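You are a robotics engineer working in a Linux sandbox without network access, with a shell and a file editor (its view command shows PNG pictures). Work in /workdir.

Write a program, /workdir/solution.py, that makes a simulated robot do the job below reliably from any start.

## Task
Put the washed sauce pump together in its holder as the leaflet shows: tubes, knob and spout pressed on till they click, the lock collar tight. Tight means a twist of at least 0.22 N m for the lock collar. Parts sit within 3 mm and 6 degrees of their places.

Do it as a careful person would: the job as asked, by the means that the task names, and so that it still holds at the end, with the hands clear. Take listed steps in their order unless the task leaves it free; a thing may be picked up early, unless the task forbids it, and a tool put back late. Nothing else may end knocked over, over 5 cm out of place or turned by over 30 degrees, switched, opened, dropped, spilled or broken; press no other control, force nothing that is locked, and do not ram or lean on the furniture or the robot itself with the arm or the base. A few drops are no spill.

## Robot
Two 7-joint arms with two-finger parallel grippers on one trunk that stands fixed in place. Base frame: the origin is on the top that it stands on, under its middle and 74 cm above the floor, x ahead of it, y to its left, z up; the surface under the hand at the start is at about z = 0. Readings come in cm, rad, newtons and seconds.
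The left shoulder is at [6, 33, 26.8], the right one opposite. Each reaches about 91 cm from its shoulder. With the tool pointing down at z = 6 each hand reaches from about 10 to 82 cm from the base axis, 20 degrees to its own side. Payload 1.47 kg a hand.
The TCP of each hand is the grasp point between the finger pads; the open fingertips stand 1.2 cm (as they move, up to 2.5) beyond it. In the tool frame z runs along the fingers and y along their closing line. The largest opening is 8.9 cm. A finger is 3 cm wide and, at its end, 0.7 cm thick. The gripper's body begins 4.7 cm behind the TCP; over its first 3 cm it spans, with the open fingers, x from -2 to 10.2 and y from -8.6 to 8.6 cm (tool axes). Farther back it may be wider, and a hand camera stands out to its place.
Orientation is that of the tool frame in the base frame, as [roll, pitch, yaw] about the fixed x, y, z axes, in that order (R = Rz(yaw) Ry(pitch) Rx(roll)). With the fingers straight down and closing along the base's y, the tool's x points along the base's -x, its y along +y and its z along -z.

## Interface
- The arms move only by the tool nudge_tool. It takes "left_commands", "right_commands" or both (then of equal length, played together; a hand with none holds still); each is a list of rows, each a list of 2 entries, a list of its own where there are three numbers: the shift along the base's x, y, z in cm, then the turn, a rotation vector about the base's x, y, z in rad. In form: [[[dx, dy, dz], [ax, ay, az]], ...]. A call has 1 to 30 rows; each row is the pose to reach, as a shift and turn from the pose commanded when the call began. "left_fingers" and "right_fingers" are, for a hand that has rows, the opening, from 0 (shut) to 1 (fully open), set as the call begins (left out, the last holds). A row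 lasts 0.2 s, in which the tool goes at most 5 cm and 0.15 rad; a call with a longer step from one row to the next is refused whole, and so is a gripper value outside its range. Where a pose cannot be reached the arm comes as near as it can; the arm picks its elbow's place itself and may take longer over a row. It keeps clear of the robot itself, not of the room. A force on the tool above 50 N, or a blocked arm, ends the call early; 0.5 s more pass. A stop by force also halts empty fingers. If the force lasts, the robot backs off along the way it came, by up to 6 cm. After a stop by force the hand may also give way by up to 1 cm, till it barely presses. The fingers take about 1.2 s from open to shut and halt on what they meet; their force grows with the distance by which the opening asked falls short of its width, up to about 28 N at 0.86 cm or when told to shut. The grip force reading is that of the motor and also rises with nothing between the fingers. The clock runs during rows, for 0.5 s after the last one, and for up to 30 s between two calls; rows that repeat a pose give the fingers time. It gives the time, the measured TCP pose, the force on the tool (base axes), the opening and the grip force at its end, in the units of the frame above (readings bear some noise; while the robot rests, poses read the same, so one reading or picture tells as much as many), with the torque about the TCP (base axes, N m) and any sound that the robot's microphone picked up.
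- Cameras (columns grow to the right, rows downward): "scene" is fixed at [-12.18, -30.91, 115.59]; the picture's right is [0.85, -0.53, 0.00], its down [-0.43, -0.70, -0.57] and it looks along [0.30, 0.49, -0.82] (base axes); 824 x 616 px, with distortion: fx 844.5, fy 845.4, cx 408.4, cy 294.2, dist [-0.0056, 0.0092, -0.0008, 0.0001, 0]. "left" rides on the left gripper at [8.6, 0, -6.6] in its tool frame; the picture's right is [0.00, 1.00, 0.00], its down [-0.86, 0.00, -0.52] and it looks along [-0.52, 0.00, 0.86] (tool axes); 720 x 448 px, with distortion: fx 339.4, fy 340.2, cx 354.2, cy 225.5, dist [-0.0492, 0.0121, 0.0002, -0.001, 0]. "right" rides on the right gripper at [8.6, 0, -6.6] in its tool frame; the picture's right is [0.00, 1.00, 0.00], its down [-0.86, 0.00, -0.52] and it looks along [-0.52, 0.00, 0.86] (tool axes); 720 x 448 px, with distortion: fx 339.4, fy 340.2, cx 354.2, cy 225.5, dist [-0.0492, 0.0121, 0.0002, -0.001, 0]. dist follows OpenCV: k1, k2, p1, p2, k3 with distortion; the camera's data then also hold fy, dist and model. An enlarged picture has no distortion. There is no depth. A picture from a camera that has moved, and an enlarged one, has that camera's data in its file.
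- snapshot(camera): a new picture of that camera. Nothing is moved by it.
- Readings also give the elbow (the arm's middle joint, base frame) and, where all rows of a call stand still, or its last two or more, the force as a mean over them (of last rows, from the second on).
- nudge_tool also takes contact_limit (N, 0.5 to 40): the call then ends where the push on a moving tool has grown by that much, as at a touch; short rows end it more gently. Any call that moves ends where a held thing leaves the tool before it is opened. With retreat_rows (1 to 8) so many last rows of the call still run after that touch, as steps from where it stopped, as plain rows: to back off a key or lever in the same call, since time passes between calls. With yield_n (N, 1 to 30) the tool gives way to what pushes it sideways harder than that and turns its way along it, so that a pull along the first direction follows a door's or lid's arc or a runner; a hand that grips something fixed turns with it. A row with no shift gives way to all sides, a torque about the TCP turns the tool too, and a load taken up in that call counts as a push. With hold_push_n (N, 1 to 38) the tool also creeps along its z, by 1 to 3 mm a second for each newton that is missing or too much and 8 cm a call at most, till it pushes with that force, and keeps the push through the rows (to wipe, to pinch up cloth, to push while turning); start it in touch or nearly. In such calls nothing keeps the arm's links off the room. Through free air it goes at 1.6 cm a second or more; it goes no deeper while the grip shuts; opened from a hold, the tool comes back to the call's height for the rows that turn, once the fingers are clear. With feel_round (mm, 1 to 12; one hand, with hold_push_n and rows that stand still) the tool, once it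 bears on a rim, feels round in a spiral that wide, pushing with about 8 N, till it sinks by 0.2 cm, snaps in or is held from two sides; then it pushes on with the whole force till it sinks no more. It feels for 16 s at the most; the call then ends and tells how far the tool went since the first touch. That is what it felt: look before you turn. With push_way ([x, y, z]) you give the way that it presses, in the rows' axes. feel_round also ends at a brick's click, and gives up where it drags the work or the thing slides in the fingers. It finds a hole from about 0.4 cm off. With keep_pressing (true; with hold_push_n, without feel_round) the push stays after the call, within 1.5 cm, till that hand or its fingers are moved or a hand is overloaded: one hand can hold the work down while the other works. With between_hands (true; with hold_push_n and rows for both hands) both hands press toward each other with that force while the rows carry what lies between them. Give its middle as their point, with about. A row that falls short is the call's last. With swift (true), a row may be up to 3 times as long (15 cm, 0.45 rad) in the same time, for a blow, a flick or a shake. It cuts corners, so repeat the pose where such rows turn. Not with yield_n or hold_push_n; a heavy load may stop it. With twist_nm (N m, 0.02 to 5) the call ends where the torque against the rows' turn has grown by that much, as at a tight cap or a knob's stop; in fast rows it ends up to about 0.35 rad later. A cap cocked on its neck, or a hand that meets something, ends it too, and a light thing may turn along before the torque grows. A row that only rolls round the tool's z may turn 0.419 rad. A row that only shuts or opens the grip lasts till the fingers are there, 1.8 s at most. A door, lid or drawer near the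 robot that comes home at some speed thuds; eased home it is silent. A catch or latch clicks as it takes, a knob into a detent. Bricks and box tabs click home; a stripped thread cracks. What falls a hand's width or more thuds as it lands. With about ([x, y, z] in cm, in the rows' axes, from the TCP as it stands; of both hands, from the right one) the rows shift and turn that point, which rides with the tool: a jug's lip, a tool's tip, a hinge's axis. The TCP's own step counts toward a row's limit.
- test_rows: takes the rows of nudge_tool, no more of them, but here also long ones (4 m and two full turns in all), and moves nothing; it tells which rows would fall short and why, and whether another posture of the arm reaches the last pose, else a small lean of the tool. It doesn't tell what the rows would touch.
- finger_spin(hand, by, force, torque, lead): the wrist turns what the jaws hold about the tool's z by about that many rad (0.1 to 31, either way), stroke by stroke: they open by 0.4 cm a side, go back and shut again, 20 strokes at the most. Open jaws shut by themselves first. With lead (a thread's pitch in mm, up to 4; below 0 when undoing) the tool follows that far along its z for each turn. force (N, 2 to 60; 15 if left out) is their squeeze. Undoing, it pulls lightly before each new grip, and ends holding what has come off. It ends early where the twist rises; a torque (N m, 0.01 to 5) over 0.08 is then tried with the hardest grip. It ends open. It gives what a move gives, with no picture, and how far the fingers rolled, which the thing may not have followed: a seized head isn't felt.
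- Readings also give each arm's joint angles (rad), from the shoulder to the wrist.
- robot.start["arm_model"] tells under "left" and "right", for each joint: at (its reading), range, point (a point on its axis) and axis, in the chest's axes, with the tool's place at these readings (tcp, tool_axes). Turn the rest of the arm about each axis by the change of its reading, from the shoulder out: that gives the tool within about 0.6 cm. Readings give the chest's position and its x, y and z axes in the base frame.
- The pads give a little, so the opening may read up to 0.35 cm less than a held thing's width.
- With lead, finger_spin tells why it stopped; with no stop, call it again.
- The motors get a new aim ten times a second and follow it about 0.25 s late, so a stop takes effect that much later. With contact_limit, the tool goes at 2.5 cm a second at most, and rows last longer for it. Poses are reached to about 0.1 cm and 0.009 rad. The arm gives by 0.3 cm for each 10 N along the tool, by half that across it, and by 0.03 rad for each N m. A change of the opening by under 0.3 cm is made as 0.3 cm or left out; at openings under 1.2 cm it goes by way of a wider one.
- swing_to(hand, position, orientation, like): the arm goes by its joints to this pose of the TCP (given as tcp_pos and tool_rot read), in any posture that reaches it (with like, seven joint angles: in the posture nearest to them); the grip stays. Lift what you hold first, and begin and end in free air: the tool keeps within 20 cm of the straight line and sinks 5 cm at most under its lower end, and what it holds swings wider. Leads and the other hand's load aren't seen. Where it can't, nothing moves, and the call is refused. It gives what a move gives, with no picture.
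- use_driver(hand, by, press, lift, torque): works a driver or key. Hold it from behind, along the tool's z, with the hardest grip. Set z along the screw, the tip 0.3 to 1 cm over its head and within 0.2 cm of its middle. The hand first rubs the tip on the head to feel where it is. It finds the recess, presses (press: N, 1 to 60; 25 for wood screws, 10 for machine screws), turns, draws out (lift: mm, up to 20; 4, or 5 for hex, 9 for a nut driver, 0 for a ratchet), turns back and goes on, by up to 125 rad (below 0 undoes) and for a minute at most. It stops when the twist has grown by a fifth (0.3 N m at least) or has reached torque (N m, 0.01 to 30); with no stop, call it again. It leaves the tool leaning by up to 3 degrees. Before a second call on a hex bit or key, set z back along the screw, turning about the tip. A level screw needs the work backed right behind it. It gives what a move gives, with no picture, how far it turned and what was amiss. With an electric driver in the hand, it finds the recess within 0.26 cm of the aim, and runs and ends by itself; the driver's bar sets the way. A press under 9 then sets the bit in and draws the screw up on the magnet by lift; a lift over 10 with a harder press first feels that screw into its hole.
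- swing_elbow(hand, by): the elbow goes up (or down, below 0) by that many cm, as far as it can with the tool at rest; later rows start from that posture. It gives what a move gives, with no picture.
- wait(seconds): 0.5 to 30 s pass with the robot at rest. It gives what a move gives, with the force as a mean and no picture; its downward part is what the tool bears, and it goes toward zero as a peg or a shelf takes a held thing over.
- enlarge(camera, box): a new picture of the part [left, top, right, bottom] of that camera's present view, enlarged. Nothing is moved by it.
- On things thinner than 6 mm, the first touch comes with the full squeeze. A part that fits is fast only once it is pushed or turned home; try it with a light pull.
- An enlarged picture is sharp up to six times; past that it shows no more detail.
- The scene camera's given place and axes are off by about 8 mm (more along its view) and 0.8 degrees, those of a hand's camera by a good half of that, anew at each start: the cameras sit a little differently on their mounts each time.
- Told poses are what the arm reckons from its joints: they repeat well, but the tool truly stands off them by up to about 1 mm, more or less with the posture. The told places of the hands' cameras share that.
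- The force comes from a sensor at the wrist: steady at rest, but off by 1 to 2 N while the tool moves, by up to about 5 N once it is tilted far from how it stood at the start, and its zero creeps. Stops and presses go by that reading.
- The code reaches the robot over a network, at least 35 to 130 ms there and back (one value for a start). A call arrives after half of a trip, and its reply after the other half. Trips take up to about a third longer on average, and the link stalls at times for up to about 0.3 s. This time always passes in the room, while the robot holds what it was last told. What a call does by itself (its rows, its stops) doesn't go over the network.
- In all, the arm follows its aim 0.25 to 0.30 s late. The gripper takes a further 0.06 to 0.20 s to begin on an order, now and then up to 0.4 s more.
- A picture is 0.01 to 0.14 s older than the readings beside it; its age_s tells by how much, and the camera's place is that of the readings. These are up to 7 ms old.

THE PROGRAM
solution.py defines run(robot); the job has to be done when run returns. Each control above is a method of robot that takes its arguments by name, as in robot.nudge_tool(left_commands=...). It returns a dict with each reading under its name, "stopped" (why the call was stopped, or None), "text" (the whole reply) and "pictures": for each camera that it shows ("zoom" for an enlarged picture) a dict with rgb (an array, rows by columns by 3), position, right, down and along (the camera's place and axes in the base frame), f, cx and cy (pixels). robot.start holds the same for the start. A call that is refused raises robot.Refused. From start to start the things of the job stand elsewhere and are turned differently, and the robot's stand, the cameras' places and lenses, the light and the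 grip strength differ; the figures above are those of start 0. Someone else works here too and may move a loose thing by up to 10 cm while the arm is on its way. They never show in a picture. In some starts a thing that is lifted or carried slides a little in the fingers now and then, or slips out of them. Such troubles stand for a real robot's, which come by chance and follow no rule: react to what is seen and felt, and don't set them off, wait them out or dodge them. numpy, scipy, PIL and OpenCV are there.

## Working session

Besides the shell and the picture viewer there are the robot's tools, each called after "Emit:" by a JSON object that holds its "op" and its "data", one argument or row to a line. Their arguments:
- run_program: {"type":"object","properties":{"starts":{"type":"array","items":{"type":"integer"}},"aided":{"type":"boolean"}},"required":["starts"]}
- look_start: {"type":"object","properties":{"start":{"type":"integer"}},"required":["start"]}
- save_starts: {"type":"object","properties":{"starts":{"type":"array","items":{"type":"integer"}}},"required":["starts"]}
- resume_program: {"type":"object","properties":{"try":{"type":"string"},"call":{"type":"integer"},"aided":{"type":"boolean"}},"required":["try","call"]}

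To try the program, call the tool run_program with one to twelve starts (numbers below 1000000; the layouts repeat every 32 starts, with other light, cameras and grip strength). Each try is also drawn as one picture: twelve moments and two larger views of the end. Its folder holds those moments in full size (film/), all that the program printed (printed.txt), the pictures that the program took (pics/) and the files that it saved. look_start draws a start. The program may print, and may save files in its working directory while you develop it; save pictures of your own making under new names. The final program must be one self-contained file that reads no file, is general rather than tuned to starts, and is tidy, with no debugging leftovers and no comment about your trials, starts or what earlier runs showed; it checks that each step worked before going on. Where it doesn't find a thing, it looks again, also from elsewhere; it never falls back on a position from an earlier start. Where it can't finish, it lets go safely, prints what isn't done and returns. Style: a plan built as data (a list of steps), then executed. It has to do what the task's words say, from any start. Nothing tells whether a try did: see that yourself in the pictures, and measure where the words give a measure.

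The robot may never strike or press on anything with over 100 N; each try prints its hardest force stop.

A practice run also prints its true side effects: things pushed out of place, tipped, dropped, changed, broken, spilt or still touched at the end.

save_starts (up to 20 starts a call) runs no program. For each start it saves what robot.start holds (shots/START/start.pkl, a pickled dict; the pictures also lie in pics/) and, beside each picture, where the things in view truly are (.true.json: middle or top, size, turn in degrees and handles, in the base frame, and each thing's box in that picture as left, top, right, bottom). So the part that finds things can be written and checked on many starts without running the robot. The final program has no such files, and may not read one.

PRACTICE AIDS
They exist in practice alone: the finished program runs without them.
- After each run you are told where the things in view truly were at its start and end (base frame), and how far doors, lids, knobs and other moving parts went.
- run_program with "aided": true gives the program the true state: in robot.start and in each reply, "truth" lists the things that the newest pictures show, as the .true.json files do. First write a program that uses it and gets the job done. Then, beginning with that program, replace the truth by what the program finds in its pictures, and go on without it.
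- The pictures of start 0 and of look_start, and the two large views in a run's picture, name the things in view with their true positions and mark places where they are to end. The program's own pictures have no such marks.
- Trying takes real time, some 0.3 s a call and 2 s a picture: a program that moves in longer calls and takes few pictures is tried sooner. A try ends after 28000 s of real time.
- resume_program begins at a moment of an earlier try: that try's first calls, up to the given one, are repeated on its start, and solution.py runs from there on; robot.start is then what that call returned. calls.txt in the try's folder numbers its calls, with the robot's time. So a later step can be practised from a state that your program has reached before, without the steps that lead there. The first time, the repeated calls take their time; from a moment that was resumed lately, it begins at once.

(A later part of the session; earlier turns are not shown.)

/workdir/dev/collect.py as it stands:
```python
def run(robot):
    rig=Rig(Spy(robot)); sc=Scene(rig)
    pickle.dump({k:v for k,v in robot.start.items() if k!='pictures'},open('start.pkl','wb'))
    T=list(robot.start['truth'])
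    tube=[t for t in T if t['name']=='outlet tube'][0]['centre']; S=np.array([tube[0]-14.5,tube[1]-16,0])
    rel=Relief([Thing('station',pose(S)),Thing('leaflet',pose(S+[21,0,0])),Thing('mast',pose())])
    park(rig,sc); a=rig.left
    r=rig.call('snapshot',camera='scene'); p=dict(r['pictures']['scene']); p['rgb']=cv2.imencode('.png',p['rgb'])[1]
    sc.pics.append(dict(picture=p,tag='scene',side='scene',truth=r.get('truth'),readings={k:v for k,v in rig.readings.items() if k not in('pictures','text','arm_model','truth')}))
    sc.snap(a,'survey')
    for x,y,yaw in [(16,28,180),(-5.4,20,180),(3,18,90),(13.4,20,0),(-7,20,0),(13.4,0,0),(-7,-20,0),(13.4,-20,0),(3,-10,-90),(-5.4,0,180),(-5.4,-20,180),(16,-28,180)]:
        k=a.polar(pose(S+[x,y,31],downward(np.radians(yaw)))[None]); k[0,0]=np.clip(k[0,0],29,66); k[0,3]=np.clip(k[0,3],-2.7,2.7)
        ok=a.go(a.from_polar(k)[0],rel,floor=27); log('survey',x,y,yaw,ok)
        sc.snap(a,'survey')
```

View /workdir/dev/m0.png

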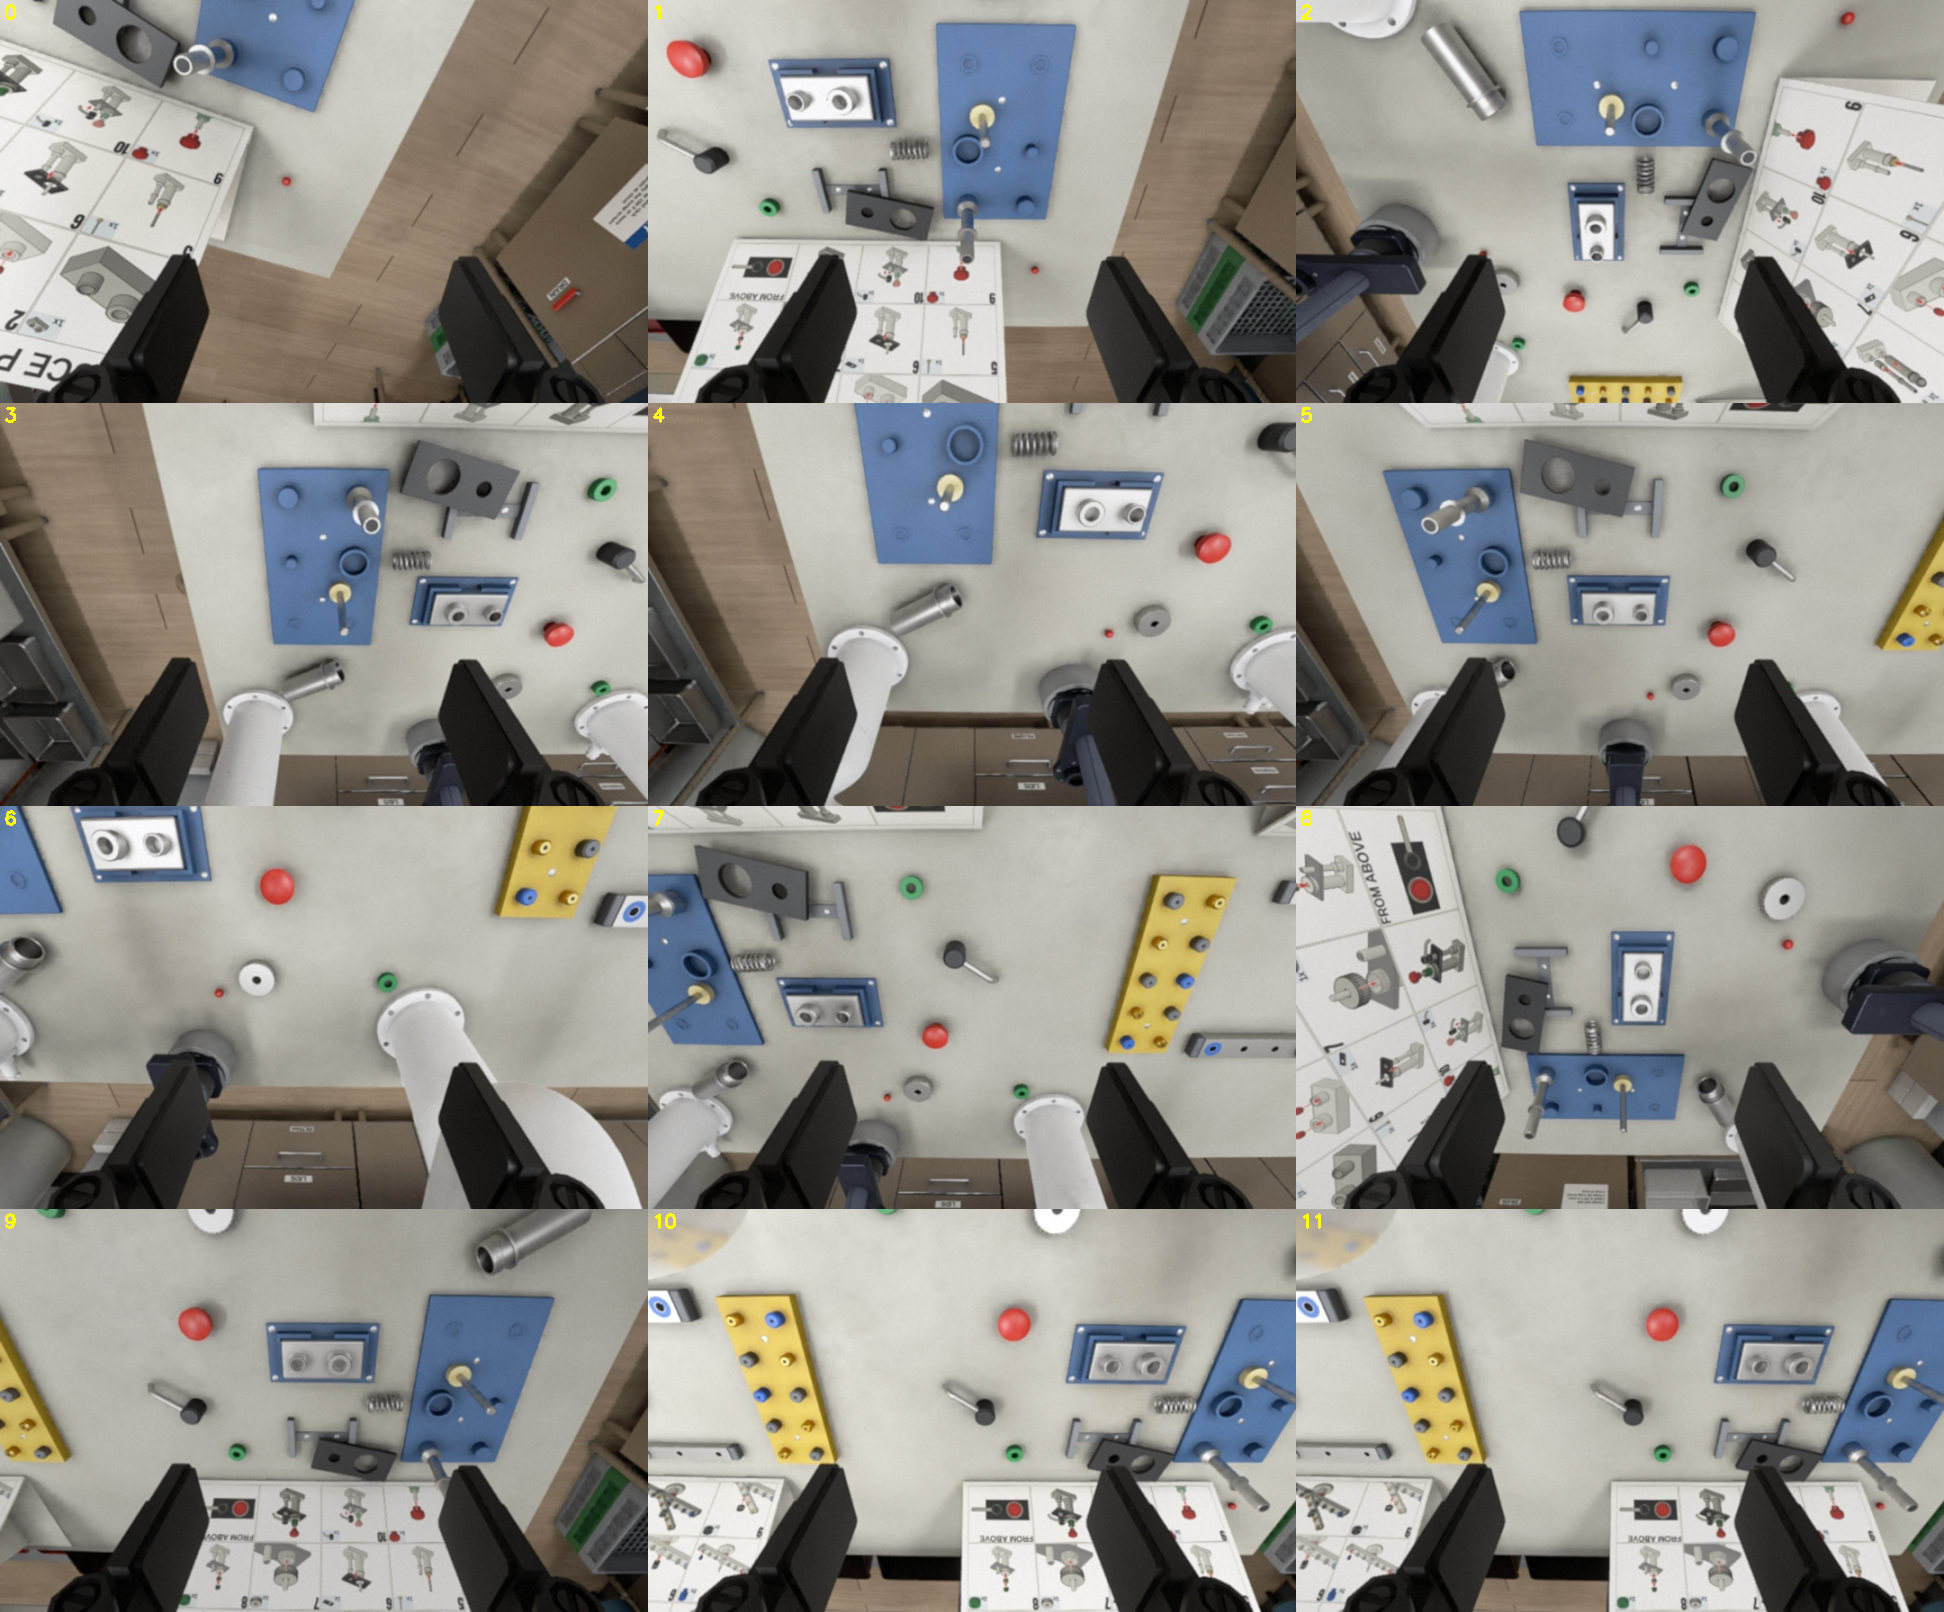

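```bash
cd /workdir; sed -i 's/29,66/29,62/' dev/collect.py; cat src/[a-z]_*.py dev/truthscene.py dev/mech.py dev/collect.py > solution.py; grep -h -B2 -A3 "test " runs/015*/log.txt | cut -c1-200 | grep -v snapshot
```

```text
survey -5.4 0 180 True
42 test left left hand would fall short: row 14, 15, 16, 17, 18, 19, 20, 21 (row 14: the arm would meet the robot's body; short by 0.3 cm and 1.501 rad; another posture of the arm reaches the last pos
44 t49.4 nudge l 3  p [34.5, 38.35, 29.98] r [-3.14, 0.002, 2.887] F [0.1, 0.1, 0.3] M [0.0, 0.02, 0.0] w 8.89 0.1 q [-0.41 -0.67  0.16  2.41  0.11  1.4   2.59]  
45 t55.7 swing l 0  p [27.68, 13.74, 30.02] r [3.14, 0.002, 3.14] F [0.5, 0.4, 0.4] M [-0.06, 0.07, 0.0] w 8.89 0.1 q [ 0.72 -0.66  0.    2.41  0.    1.39 -2.42]  
47 t57.0 nudge l 3  p [27.65, 13.77, 31.01] r [3.14, 0.002, 3.142] F [0.4, 0.1, 0.1] M [-0.01, 0.04, -0.01] w 8.89 0.1 q [ 0.72 -0.65  0.    2.38  0.    1.42 -2.42]  
--
8 test left left hand would fall short: row 13, 14, 15, 16, 17, 18, 19, 20 (row 13: the arm would meet the robot's body; short by 0.1 cm and 1.885 rad; another posture of the arm reaches the last pose
10 t8.4 nudge l 6  p [44.35, 31.92, 29.99] r [-3.138, 0.004, -2.726] F [-0.1, -0.2, -0.2] M [0.03, -0.04, 0.01] w 8.88 0.0 q [ 0.82 -0.43 -0.66  2.16 -0.27  1.34 -2.45]  {'head pan, tilt': [0.391, 1.1
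11 t15.0 swing l 0  p [40.99, 34.5, 29.94] r [3.142, 0.003, 2.74] F [-0.2, -0.3, -0.1] M [0.04, -0.03, 0.01] w 8.88 0.0 q [-0.04 -0.44 -0.    2.26  0.    1.32  2.7 ]  {'head pan, tilt': [0.391, 1.105]
13 t16.2 nudge l 3  p [40.97, 34.49, 31.04] r [3.14, 0.004, 2.738] F [-0.2, -0.1, 0.0] M [0.02, -0.04, -0.01] w 8.88 0.1 q [-0.04 -0.44 -0.    2.23  0.    1.35  2.7 ]  {'head pan, tilt': [0.391, 1.105
--
survey -5.4 0 180 True
40 test left left hand would fall short: row 14, 15, 16, 17, 18, 19, 20, 21 (row 14: the arm would meet the robot's body; short by 0.3 cm and 1.501 rad; another posture of the arm reaches the last pos
42 t50.5 nudge l 3  p [34.5, 38.34, 29.96] r [3.142, 0.002, 2.887] F [-0.5, -0.2, 0.1] M [0.03, -0.06, 0.0] w 8.88 0.1 q [-0.41 -0.67  0.17  2.41  0.11  1.4   2.59]  
43 t56.9 swing l 0  p [27.71, 13.72, 30.0] r [-3.141, 0.004, -3.14] F [-0.3, 0.2, -0.2] M [-0.03, -0.03, 0.0] w 8.88 0.1 q [ 0.72 -0.66  0.    2.41  0.    1.39 -2.41]  
45 t58.2 nudge l 3  p [27.7, 13.76, 30.94] r [-3.141, 0.004, -3.138] F [-0.3, -0.2, -0.2] M [0.04, -0.04, 0.0] w 8.88 0.0 q [ 0.72 -0.66  0.    2.38  0.    1.41 -2.41]  
```

Emit:
{"op": "run_program", "data": {
  "starts": [139,140,141,142,143,144,145,146,147,148,149],
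  "aided": true
}}

```text
start 139: the program ran to its end; ended at 49 s after 47 calls; force stops 0; side effects: none; picture: runs/016_start139/film.png
truly, at the start (base frame, cm): valve ball middle [21.5, 4.0, 0.7], turned 90.0 degrees; valve ball middle [40.2, 9.4, 0.7], turned -65.0 degrees; return spring middle [47.6, 33.3, 2.3], turned -134.0 degrees; plunger middle [23.6, -10.8, 5.0], turned -68.0 degrees; pump cover middle [28.0, 28.3, 1.2], turned 54.0 degrees; portion ring middle [38.3, -27.5, 0.6], turned 48.0 degrees; portion ring middle [40.3, -18.1, 0.6], turned 22.0 degrees; pump barrel middle [16.7, 25.1, 2.1], turned 160.0 degrees; outlet tube middle [44.5, 17.5, 6.8], turned -90.0 degrees; lock collar middle [21.6, -27.8, 0.9], turned -24.0 degrees; red knob middle [19.6, 9.1, 1.5], turned -177.0 degrees; swivel spout middle [50.9, -26.3, 1.6], turned -44.0 degrees; sauce pump leaflet middle [59.3, 1.1, 13.3], turned -88.0 degrees; brass rinse nozzle middle [45.0, -46.5, 1.8], turned -90.0 degrees; grey wash jet middle [45.0, -41.5, 1.8], turned -90.0 degrees; grey wash jet middle [40.0, -46.5, 1.8], turned -90.0 degrees
truly, at the end (base frame, cm): valve ball middle [21.5, 4.0, 0.7], turned 90.0 degrees; valve ball middle [40.2, 9.4, 0.7], turned -65.0 degrees; plunger middle [23.6, -10.8, 5.0], turned -68.0 degrees; pump cover middle [28.0, 28.3, 1.2], turned 54.0 degrees; portion ring middle [38.3, -27.5, 0.6], turned 48.0 degrees; portion ring middle [40.3, -18.1, 0.6], turned 22.0 degrees; pump barrel middle [16.7, 25.1, 2.1], turned 160.0 degrees; outlet tube middle [44.5, 17.5, 6.8], turned -90.0 degrees; lock collar middle [21.6, -27.8, 0.9], turned -24.0 degrees; red knob middle [19.6, 9.1, 1.5], turned -177.0 degrees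; swivel spout middle [50.9, -26.3, 1.6], turned -44.0 degrees; sauce pump leaflet middle [59.3, 1.1, 13.3], turned -88.0 degrees; brass rinse nozzle middle [40.0, -41.5, 1.8], turned -90.0 degrees; valve foot middle [30.0, 1.5, 2.3], turned -90.0 degrees; grey wash jet middle [45.0, -41.5, 1.8], turned -90.0 degrees; grey wash jet middle [35.0, -41.5, 1.8], turned -90.0 degrees

start 140: the program ran to its end; ended at 49 s after 46 calls; force stops 0; side effects: none; picture: runs/016_start140/film.png
truly, at the start (base frame, cm): valve ball middle [18.7, 14.8, 0.7], turned 75.0 degrees; valve ball middle [20.7, 3.9, 0.7], turned -99.0 degrees; return spring middle [35.0, 20.4, 3.1], turned 32.0 degrees; plunger middle [15.7, 19.2, 1.0], turned -95.0 degrees; pump cover middle [13.2, 8.2, 0.4], turned -90.0 degrees; portion ring middle [41.3, -10.0, 0.6], turned -179.0 degrees; portion ring middle [37.6, -32.8, 0.6], turned 32.0 degrees; pump barrel middle [49.4, 29.4, 2.1], turned -51.0 degrees; outlet tube middle [44.5, 17.5, 6.8], turned -90.0 degrees; lock collar middle [5.0, -13.4, 0.9], turned 145.0 degrees; red knob middle [20.2, -10.1, 1.5], turned 33.0 degrees; swivel spout middle [30.7, -18.2, 1.6], turned -57.0 degrees; sauce pump leaflet middle [60.1, 0.7, 13.3], turned -88.0 degrees; valve foot middle [30.0, 1.5, 2.3], turned -90.0 degrees; grey wash jet middle [35.0, -41.5, 1.8], turned -90.0 degrees; brass rinse nozzle middle [30.0, -41.5, 1.8], turned -90.0 degrees
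truly, at the end (base frame, cm): valve ball middle [18.7, 14.8, 0.7], turned 75.0 degrees; return spring middle [35.0, 20.4, 3.1], turned 32.0 degrees; plunger middle [15.7, 19.2, 1.0], turned -95.0 degrees; pump cover middle [13.2, 8.2, 0.4], turned -90.0 degrees; portion ring middle [41.3, -10.0, 0.6], turned -179.0 degrees; portion ring middle [37.6, -32.8, 0.6], turned 32.0 degrees; pump barrel middle [49.4, 29.4, 2.1], turned -51.0 degrees; outlet tube middle [44.5, 17.5, 6.8], turned -90.0 degrees; lock collar middle [5.0, -13.4, 0.9], turned 145.0 degrees; swivel spout middle [30.7, -18.2, 1.6], turned -57.0 degrees; sauce pump leaflet middle [60.1, 0.7, 13.3], turned -88.0 degrees; brass rinse nozzle middle [40.0, -41.5, 1.8], turned -90.0 degrees; valve foot middle [30.0, 1.5, 2.3], turned -90.0 degrees; grey wash jet middle [45.0, -41.5, 1.8], turned -90.0 degrees; grey wash jet middle [35.0, -41.5, 1.8], turned -90.0 degrees; brass rinse nozzle middle [30.0, -41.5, 1.8], turned -90.0 degrees

start 141: the program ran to its end; ended at 58 s after 50 calls; force stops 0; side effects: none; picture: runs/016_start141/film.png
truly, at the start (base frame, cm): valve ball middle [3.4, 10.8, 0.7], turned 164.0 degrees; valve ball middle [42.8, -6.6, 0.7], turned 149.0 degrees; return spring middle [34.1, -6.5, 2.4], turned 85.0 degrees; plunger middle [31.1, 28.8, 5.8], turned 109.0 degrees; pump cover middle [53.5, 33.5, 0.4], turned -79.0 degrees; portion ring middle [24.2, 10.3, 0.6], turned -98.0 degrees; portion ring middle [46.9, 9.5, 0.6], turned 173.0 degrees; pump barrel middle [14.1, 12.6, 2.1], turned -145.0 degrees; outlet tube middle [44.5, 17.5, 6.8], turned -90.0 degrees; lock collar middle [18.4, -3.3, 0.9], turned -70.0 degrees; red knob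 middle [42.3, -13.0, 1.5], turned -143.0 degrees; swivel spout middle [42.0, -23.0, 1.6], turned -28.0 degrees; sauce pump leaflet middle [61.4, 1.5, 13.3], turned -90.0 degrees; valve foot middle [30.0, 1.5, 2.3], turned -90.0 degrees
truly, at the end (base frame, cm): valve ball middle [3.4, 10.8, 0.7], turned 164.0 degrees; valve ball middle [42.8, -6.6, 0.7], turned 149.0 degrees; return spring middle [34.1, -6.5, 2.4], turned 85.0 degrees; plunger middle [31.1, 28.8, 5.8], turned 109.0 degrees; pump cover middle [53.5, 33.5, 0.4], turned -79.0 degrees; portion ring middle [24.2, 10.3, 0.6], turned -98.0 degrees; portion ring middle [46.9, 9.5, 0.6], turned 173.0 degrees; pump barrel middle [14.1, 12.6, 2.1], turned -145.0 degrees; outlet tube middle [44.5, 17.5, 6.8], turned -90.0 degrees; lock collar middle [18.4, -3.3, 0.9], turned -70.0 degrees; red knob middle [42.3, -13.0, 1.5], turned -143.0 degrees; swivel spout middle [42.0, -23.0, 1.6], turned -28.0 degrees; sauce pump leaflet middle [61.4, 1.5, 13.3], turned -90.0 degrees; valve foot middle [30.0, 1.5, 2.3], turned -90.0 degrees; brass rinse nozzle middle [40.0, -41.5, 1.8], turned -90.0 degrees; grey wash jet middle [45.0, -41.5, 1.8], turned -90.0 degrees

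start 142: the program ran to its end; ended at 52 s after 49 calls; force stops 0; side effects: none; picture: runs/016_start142/film.png
truly, at the start (base frame, cm): valve ball middle [37.9, 25.6, 0.7], turned -47.0 degrees; valve ball middle [25.3, 62.7, 0.7], turned -3.0 degrees; return spring middle [28.6, 54.5, 3.1], turned 50.0 degrees; plunger middle [24.0, 36.6, 1.0], turned -24.0 degrees; pump cover middle [26.4, 12.3, 0.4], turned 103.0 degrees; portion ring middle [44.1, 39.0, 0.6], turned -148.0 degrees; portion ring middle [18.8, 17.2, 0.6], turned 46.0 degrees; pump barrel middle [33.3, 42.7, 2.6], turned -55.0 degrees; outlet tube middle [44.5, 47.5, 6.8], turned -90.0 degrees; lock collar middle [40.5, 18.1, 0.9], turned 2.0 degrees; red knob middle [16.3, 43.6, 1.5], turned 111.0 degrees; swivel spout middle [38.7, 7.7, 1.6], turned 15.0 degrees; grey wash jet middle [45.0, -11.5, 1.8], turned -90.0 degrees; brass rinse nozzle middle [40.0, -11.5, 1.8], turned -90.0 degrees; grey wash jet middle [35.0, -11.5, 1.8], turned -90.0 degrees; brass rinse nozzle middle [45.0, -16.5, 1.8], turned -90.0 degrees
truly, at the end (base frame, cm): valve ball middle [37.9, 25.6, 0.7], turned -47.0 degrees; return spring middle [28.6, 54.5, 3.1], turned 50.0 degrees; plunger middle [24.0, 36.6, 1.0], turned -24.0 degrees; pump cover middle [26.4, 12.3, 0.4], turned 103.0 degrees; portion ring middle [44.1, 39.0, 0.6], turned -148.0 degrees; portion ring middle [18.8, 17.2, 0.6], turned 46.0 degrees; pump barrel middle [33.3, 42.7, 2.6], turned -55.0 degrees; outlet tube middle [44.5, 47.5, 6.8], turned -90.0 degrees; lock collar middle [40.5, 18.1, 0.9], turned 2.0 degrees; red knob middle [16.3, 43.6, 1.5], turned 111.0 degrees; swivel spout middle [38.7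, 7.7, 1.6], turned 15.0 degrees; grey wash jet middle [45.0, -11.5, 1.8], turned -90.0 degrees; brass rinse nozzle middle [40.0, -11.5, 1.8], turned -90.0 degrees; grey wash jet middle [35.0, -11.5, 1.8], turned -90.0 degrees; brass rinse nozzle middle [45.0, -16.5, 1.8], turned -90.0 degrees; grey wash jet middle [40.0, -16.5, 1.8], turned -90.0 degrees

start 143: the program ran to its end; ended at 44 s after 43 calls; force stops 0; side effects: none; picture: runs/016_start143/film.png
truly, at the start (base frame, cm): valve ball middle [38.4, 65.8, 0.7], turned 77.0 degrees; valve ball middle [13.2, 53.5, 0.7], turned 86.0 degrees; return spring middle [16.7, 28.3, 2.3], turned 108.0 degrees; plunger middle [25.4, 37.1, 1.0], turned 133.0 degrees; pump cover middle [47.2, 37.3, 1.3], turned -88.0 degrees; portion ring middle [11.4, 10.0, 0.6], turned 80.0 degrees; portion ring middle [36.4, 18.6, 0.6], turned 5.0 degrees; pump barrel middle [35.7, 32.8, 2.0], turned -173.0 degrees; outlet tube middle [44.5, 47.5, 6.8], turned -90.0 degrees; lock collar middle [23.5, 12.9, 0.9], turned 133.0 degrees; red knob middle [18.7, -3.1, 1.5], turned -113.0 degrees; swivel spout middle [41.4, 7.6, 1.6], turned 161.0 degrees; valve foot middle [30.0, 31.5, 2.3], turned -90.0 degrees; grey wash jet middle [45.0, -11.5, 1.8], turned -90.0 degrees; brass rinse nozzle middle [40.0, -11.5, 1.8], turned -90.0 degrees; sauce pump leaflet middle [61.4, 31.5, 13.3], turned -90.0 degrees
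truly, at the end (base frame, cm): valve ball middle [38.4, 65.8, 0.7], turned 77.0 degrees; valve ball middle [13.2, 53.5, 0.7], turned 86.0 degrees; return spring middle [16.7, 28.3, 2.3], turned 108.0 degrees; plunger middle [25.4, 37.1, 1.0], turned 133.0 degrees; pump cover middle [47.2, 37.3, 1.3], turned -88.0 degrees; portion ring middle [11.4, 10.0, 0.6], turned 80.0 degrees; portion ring middle [36.4, 18.6, 0.6], turned 5.0 degrees; pump barrel middle [35.7, 32.8, 2.0], turned -173.0 degrees; outlet tube middle [44.5, 47.5, 6.8], turned -90.0 degrees; lock collar middle [23.5, 12.9, 0.9], turned 133.0 degrees; red knob middle [18.7, -3.1, 1.5], turned -113.0 degrees; swivel spout middle [41.4, 7.6, 1.6], turned 161.0 degrees; grey wash jet middle [45.0, -11.5, 1.8], turned -90.0 degrees; brass rinse nozzle middle [40.0, -11.5, 1.8], turned -90.0 degrees; grey wash jet middle [35.0, -11.5, 1.8], turned -90.0 degrees; brass rinse nozzle middle [45.0, -16.5, 1.8], turned -90.0 degrees

start 144: the program ran to its end; ended at 47 s after 46 calls; force stops 0; side effects: none; picture: runs/016_start144/film.png
truly, at the start (base frame, cm): valve ball middle [44.0, 9.3, 0.7], turned -164.0 degrees; valve ball middle [8.7, 21.8, 0.7], turned 176.0 degrees; return spring middle [40.2, 35.9, 2.3], turned -22.0 degrees; plunger middle [19.9, -8.7, 5.0], turned -123.0 degrees; pump cover middle [28.8, 14.0, 1.2], turned -156.0 degrees; portion ring middle [13.1, -5.6, 0.6], turned 33.0 degrees; portion ring middle [35.2, -23.8, 0.6], turned 54.0 degrees; pump barrel middle [32.2, 33.3, 2.1], turned 13.0 degrees; outlet tube middle [44.5, 17.5, 6.8], turned -90.0 degrees; lock collar middle [39.6, -14.1, 0.9], turned -61.0 degrees; red knob middle [12.8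, -11.1, 1.5], turned -172.0 degrees; swivel spout middle [40.4, 1.6, 1.6], turned 9.0 degrees; valve foot middle [30.0, 1.5, 2.3], turned -90.0 degrees; sauce pump leaflet middle [61.4, 1.5, 13.3], turned -90.0 degrees; grey wash jet middle [35.0, -41.5, 1.8], turned -90.0 degrees; brass rinse nozzle middle [40.0, -41.5, 1.8], turned -90.0 degrees
truly, at the end (base frame, cm): valve ball middle [44.0, 9.3, 0.7], turned -164.0 degrees; pump cover middle [28.8, 14.0, 1.2], turned -156.0 degrees; portion ring middle [35.2, -23.8, 0.6], turned 54.0 degrees; outlet tube middle [44.5, 17.5, 6.8], turned -90.0 degrees; lock collar middle [39.6, -14.1, 0.9], turned -61.0 degrees; swivel spout middle [40.4, 1.6, 1.6], turned 9.0 degrees; sauce pump leaflet middle [61.4, 1.5, 13.3], turned -90.0 degrees; valve foot middle [30.0, 1.5, 2.3], turned -90.0 degrees; brass rinse nozzle middle [40.0, -41.5, 1.8], turned -90.0 degrees; grey wash jet middle [45.0, -41.5, 1.8], turned -90.0 degrees; grey wash jet middle [35.0, -41.5, 1.8], turned -90.0 degrees; brass rinse nozzle middle [30.0, -41.5, 1.8], turned -90.0 degrees; wide wash arm middle [23.5, -70.5, 1.2], turned -90.0 degrees; grey wash jet middle [40.0, -46.5, 1.8], turned -90.0 degrees; brass rinse nozzle middle [45.0, -46.5, 1.8], turned -90.0 degrees; blue drive jet middle [35.0, -46.5, 1.8], turned -90.0 degrees

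start 145: the program ran to its end; ended at 49 s after 46 calls; force stops 0; side effects: none; picture: runs/016_start145/film.png
truly, at the start (base frame, cm): valve ball middle [30.3, 35.0, 0.7], turned -115.0 degrees; valve ball middle [17.0, -3.0, 0.7], turned 155.0 degrees; return spring middle [40.5, 34.3, 2.3], turned 19.0 degrees; plunger middle [24.4, -1.4, 5.0], turned -105.0 degrees; pump cover middle [13.9, 6.2, 0.4], turned -44.0 degrees; portion ring middle [28.1, -10.3, 0.6], turned 180.0 degrees; portion ring middle [11.9, -12.4, 0.6], turned 156.0 degrees; pump barrel middle [31.8, 12.6, 2.4], turned 37.0 degrees; outlet tube middle [44.5, 17.5, 6.8], turned -90.0 degrees; lock collar middle [29.7, -23.9, 0.9], turned -160.0 degrees; red knob middle [39.6, 3.2, 1.5], turned 78.0 degrees; swivel spout middle [10.0, -4.0, 1.6], turned 174.0 degrees; sauce pump leaflet middle [59.7, 2.6, 13.3], turned -95.0 degrees; valve foot middle [30.0, 1.5, 2.3], turned -90.0 degrees; grey wash jet middle [45.0, -41.5, 1.8], turned -90.0 degrees; brass rinse nozzle middle [40.0, -41.5, 1.8], turned -90.0 degrees
truly, at the end (base frame, cm): valve ball middle [30.3, 35.0, 0.7], turned -115.0 degrees; valve ball middle [17.0, -3.0, 0.7], turned 155.0 degrees; return spring middle [40.5, 34.3, 2.3], turned 19.0 degrees; plunger middle [24.4, -1.4, 5.0], turned -105.0 degrees; pump cover middle [13.9, 6.2, 0.4], turned -44.0 degrees; portion ring middle [28.1, -10.3, 0.6], turned 180.0 degrees; pump barrel middle [31.8, 12.6, 2.4], turned 37.0 degrees; outlet tube middle [44.5, 17.5, 6.8], turned -90.0 degrees; lock collar middle [29.7, -23.9, 0.9], turned -160.0 degrees; red knob middle [39.6, 3.2, 1.5], turned 78.0 degrees; sauce pump leaflet middle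 [59.7, 2.6, 13.3], turned -95.0 degrees; brass rinse nozzle middle [40.0, -41.5, 1.8], turned -90.0 degrees; valve foot middle [30.0, 1.5, 2.3], turned -90.0 degrees; grey wash jet middle [45.0, -41.5, 1.8], turned -90.0 degrees; grey wash jet middle [35.0, -41.5, 1.8], turned -90.0 degrees; brass rinse nozzle middle [30.0, -41.5, 1.8], turned -90.0 degrees

start 146: the program ran to its end; ended at 47 s after 49 calls; force stops 0; side effects: none; picture: runs/016_start146/film.png
truly, at the start (base frame, cm): valve ball middle [36.0, 35.2, 0.7], turned -47.0 degrees; valve ball middle [24.5, 2.6, 0.7], turned 65.0 degrees; return spring middle [23.7, 27.3, 3.1], turned -66.0 degrees; plunger middle [15.0, 1.2, 5.0], turned -17.0 degrees; pump cover middle [37.6, 6.3, 1.1], turned 92.0 degrees; portion ring middle [24.6, -9.0, 0.6], turned -50.0 degrees; portion ring middle [40.4, -24.5, 0.6], turned 95.0 degrees; pump barrel middle [33.7, 26.9, 2.8], turned -52.0 degrees; outlet tube middle [44.5, 17.5, 6.8], turned -90.0 degrees; lock collar middle [15.6, 12.0, 0.9], turned 138.0 degrees; red knob middle [12.2, -6.3, 1.5], turned 86.0 degrees; swivel spout middle [41.7, -11.4, 1.6], turned -43.0 degrees; valve foot middle [30.0, 1.5, 2.3], turned -90.0 degrees; sauce pump leaflet middle [59.5, 2.6, 13.3], turned -92.0 degrees
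truly, at the end (base frame, cm): valve ball middle [36.0, 35.2, 0.7], turned -47.0 degrees; valve ball middle [24.5, 2.6, 0.7], turned 65.0 degrees; return spring middle [23.7, 27.3, 3.1], turned -66.0 degrees; plunger middle [15.0, 1.2, 5.0], turned -17.0 degrees; pump cover middle [37.6, 6.3, 1.1], turned 92.0 degrees; portion ring middle [24.6, -9.0, 0.6], turned -50.0 degrees; portion ring middle [40.4, -24.5, 0.6], turned 95.0 degrees; pump barrel middle [33.7, 26.9, 2.8], turned -52.0 degrees; outlet tube middle [44.5, 17.5, 6.8], turned -90.0 degrees; lock collar middle [15.6, 12.0, 0.9], turned 138.0 degrees; red knob middle [12.2, -6.3, 1.5], turned 86.0 degrees; swivel spout middle [41.7, -11.4, 1.6], turned -43.0 degrees; sauce pump leaflet middle [59.5, 2.6, 13.3], turned -92.0 degrees; brass rinse nozzle middle [40.0, -41.5, 1.8], turned -90.0 degrees; valve foot middle [30.0, 1.5, 2.3], turned -90.0 degrees; grey wash jet middle [45.0, -41.5, 1.8], turned -90.0 degrees

start 147: the program ran to its end; ended at 47 s after 46 calls; force stops 0; side effects: none; picture: runs/016_start147/film.png
truly, at the start (base frame, cm): valve ball middle [32.9, -8.9, 0.7], turned 159.0 degrees; valve ball middle [25.3, 19.6, 1.5], turned -27.0 degrees; return spring middle [19.1, 1.3, 2.3], turned 159.0 degrees; plunger middle [53.7, 28.0, 5.0], turned -95.0 degrees; pump cover middle [43.0, 1.1, 1.6], turned -96.0 degrees; portion ring middle [16.3, 13.5, 0.6], turned -93.0 degrees; portion ring middle [19.8, -15.8, 0.6], turned 142.0 degrees; pump barrel middle [31.4, 35.6, 2.1], turned 66.0 degrees; outlet tube middle [44.5, 17.5, 6.8], turned -90.0 degrees; lock collar middle [24.9, -22.2, 0.9], turned -95.0 degrees; red knob middle [18.7, -7.5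, 1.5], turned -120.0 degrees; swivel spout middle [41.8, -19.1, 1.6], turned -77.0 degrees; valve foot middle [30.0, 1.5, 2.3], turned -90.0 degrees; sauce pump leaflet middle [60.3, 1.1, 13.3], turned -86.0 degrees; grey wash jet middle [35.0, -41.5, 1.8], turned -90.0 degrees; brass rinse nozzle middle [40.0, -41.5, 1.8], turned -90.0 degrees
truly, at the end (base frame, cm): valve ball middle [32.9, -8.9, 0.7], turned 159.0 degrees; valve ball middle [25.3, 19.6, 1.5], turned -27.0 degrees; return spring middle [19.1, 1.3, 2.3], turned 159.0 degrees; plunger middle [53.7, 28.0, 5.0], turned -95.0 degrees; pump cover middle [43.0, 1.1, 1.6], turned -96.0 degrees; portion ring middle [16.3, 13.5, 0.6], turned -93.0 degrees; portion ring middle [19.8, -15.8, 0.6], turned 142.0 degrees; outlet tube middle [44.5, 17.5, 6.8], turned -90.0 degrees; lock collar middle [24.9, -22.2, 0.9], turned -95.0 degrees; red knob middle [18.7, -7.5, 1.5], turned -120.0 degrees; swivel spout middle [41.8, -19.1, 1.6], turned -77.0 degrees; sauce pump leaflet middle [60.3, 1.1, 13.3], turned -86.0 degrees; brass rinse nozzle middle [40.0, -41.5, 1.8], turned -90.0 degrees; valve foot middle [30.0, 1.5, 2.3], turned -90.0 degrees; grey wash jet middle [45.0, -41.5, 1.8], turned -90.0 degrees; grey wash jet middle [35.0, -41.5, 1.8], turned -90.0 degrees

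start 148: the program ran to its end; ended at 49 s after 46 calls; force stops 0; side effects: none; picture: runs/016_start148/film.png
truly, at the start (base frame, cm): valve ball middle [11.3, 3.7, 0.7], turned 71.0 degrees; valve ball middle [45.0, -7.9, 0.7], turned -19.0 degrees; return spring middle [38.8, 12.1, 2.3], turned -4.0 degrees; plunger middle [37.5, -7.1, 5.0], turned 115.0 degrees; pump cover middle [39.3, -15.0, 1.4], turned -174.0 degrees; portion ring middle [34.0, -14.7, 0.6], turned -1.0 degrees; portion ring middle [40.1, -17.9, 0.6], turned 143.0 degrees; pump barrel middle [38.6, 34.6, 2.1], turned 39.0 degrees; outlet tube middle [44.5, 17.5, 6.8], turned -90.0 degrees; lock collar middle [30.2, -32.5, 0.9], turned -97.0 degrees; red knob middle [37.2, -29.6, 1.5], turned 92.0 degrees; swivel spout middle [18.7, 3.6, 1.6], turned 64.0 degrees; sauce pump leaflet middle [61.8, 0.7, 13.3], turned -90.0 degrees; grey wash jet middle [35.0, -41.5, 1.8], turned -90.0 degrees; brass rinse nozzle middle [40.0, -41.5, 1.8], turned -90.0 degrees; brass rinse nozzle middle [30.0, -41.5, 1.8], turned -90.0 degrees
truly, at the end (base frame, cm): valve ball middle [11.3, 3.7, 0.7], turned 71.0 degrees; valve ball middle [45.0, -7.9, 0.7], turned -19.0 degrees; return spring middle [38.8, 12.1, 2.3], turned -4.0 degrees; plunger middle [37.5, -7.1, 5.0], turned 115.0 degrees; pump cover middle [39.3, -15.0, 1.4], turned -174.0 degrees; portion ring middle [34.0, -14.7, 0.6], turned -1.0 degrees; portion ring middle [40.1, -17.9, 0.6], turned 143.0 degrees; pump barrel middle [38.6, 34.6, 2.1], turned 39.0 degrees; outlet tube middle [44.5, 17.5, 6.8], turned -90.0 degrees; lock collar middle [30.2, -32.5, 0.9], turned -97.0 degrees; red knob middle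 [37.2, -29.6, 1.5], turned 92.0 degrees; swivel spout middle [18.7, 3.6, 1.6], turned 64.0 degrees; sauce pump leaflet middle [61.8, 0.7, 13.3], turned -90.0 degrees; valve foot middle [30.0, 1.5, 2.3], turned -90.0 degrees; brass rinse nozzle middle [40.0, -41.5, 1.8], turned -90.0 degrees; grey wash jet middle [45.0, -41.5, 1.8], turned -90.0 degrees

start 149: the program ran to its end; ended at 53 s after 50 calls; force stops 0; side effects: none; picture: runs/016_start149/film.png
truly, at the start (base frame, cm): valve ball middle [8.1, 9.6, 0.7], turned -80.0 degrees; valve ball middle [16.3, -0.3, 0.7], turned -137.0 degrees; return spring middle [25.8, 26.6, 3.1], turned 27.0 degrees; plunger middle [32.9, 26.3, 5.8], turned 72.0 degrees; pump cover middle [39.2, 11.8, 1.6], turned -107.0 degrees; portion ring middle [11.8, 4.6, 0.6], turned 82.0 degrees; portion ring middle [35.3, -9.5, 0.6], turned 121.0 degrees; pump barrel middle [41.3, 39.6, 2.1], turned 141.0 degrees; outlet tube middle [39.5, 22.5, 6.8], turned -90.0 degrees; lock collar middle [9.9, -11.3, 0.9], turned -108.0 degrees; red knob middle [41.2, -10.2, 1.5], turned 95.0 degrees; swivel spout middle [23.6, -14.0, 1.6], turned -152.0 degrees; sauce pump leaflet middle [56.4, 6.5, 13.3], turned -90.0 degrees; valve foot middle [25.0, 6.5, 2.3], turned -90.0 degrees; grey wash jet middle [40.0, -36.5, 1.8], turned -90.0 degrees; brass rinse nozzle middle [35.0, -36.5, 1.8], turned -90.0 degrees
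truly, at the end (base frame, cm): valve ball middle [8.1, 9.6, 0.7], turned -80.0 degrees; valve ball middle [16.3, -0.3, 0.7], turned -137.0 degrees; return spring middle [25.8, 26.6, 3.1], turned 27.0 degrees; plunger middle [32.9, 26.3, 5.8], turned 72.0 degrees; pump cover middle [39.2, 11.8, 1.6], turned -107.0 degrees; portion ring middle [11.8, 4.6, 0.6], turned 82.0 degrees; portion ring middle [35.3, -9.5, 0.6], turned 121.0 degrees; pump barrel middle [41.3, 39.6, 2.1], turned 141.0 degrees; outlet tube middle [39.5, 22.5, 6.8], turned -90.0 degrees; red knob middle [41.2, -10.2, 1.5], turned 95.0 degrees; swivel spout middle [23.6, -14.0, 1.6], turned -152.0 degrees; grey wash jet middle [40.0, -36.5, 1.8], turned -90.0 degrees; brass rinse nozzle middle [35.0, -36.5, 1.8], turned -90.0 degrees; grey wash jet middle [30.0, -36.5, 1.8], turned -90.0 degrees; brass rinse nozzle middle [40.0, -41.5, 1.8], turned -90.0 degrees; grey wash jet middle [35.0, -41.5, 1.8], turned -90.0 degrees
```

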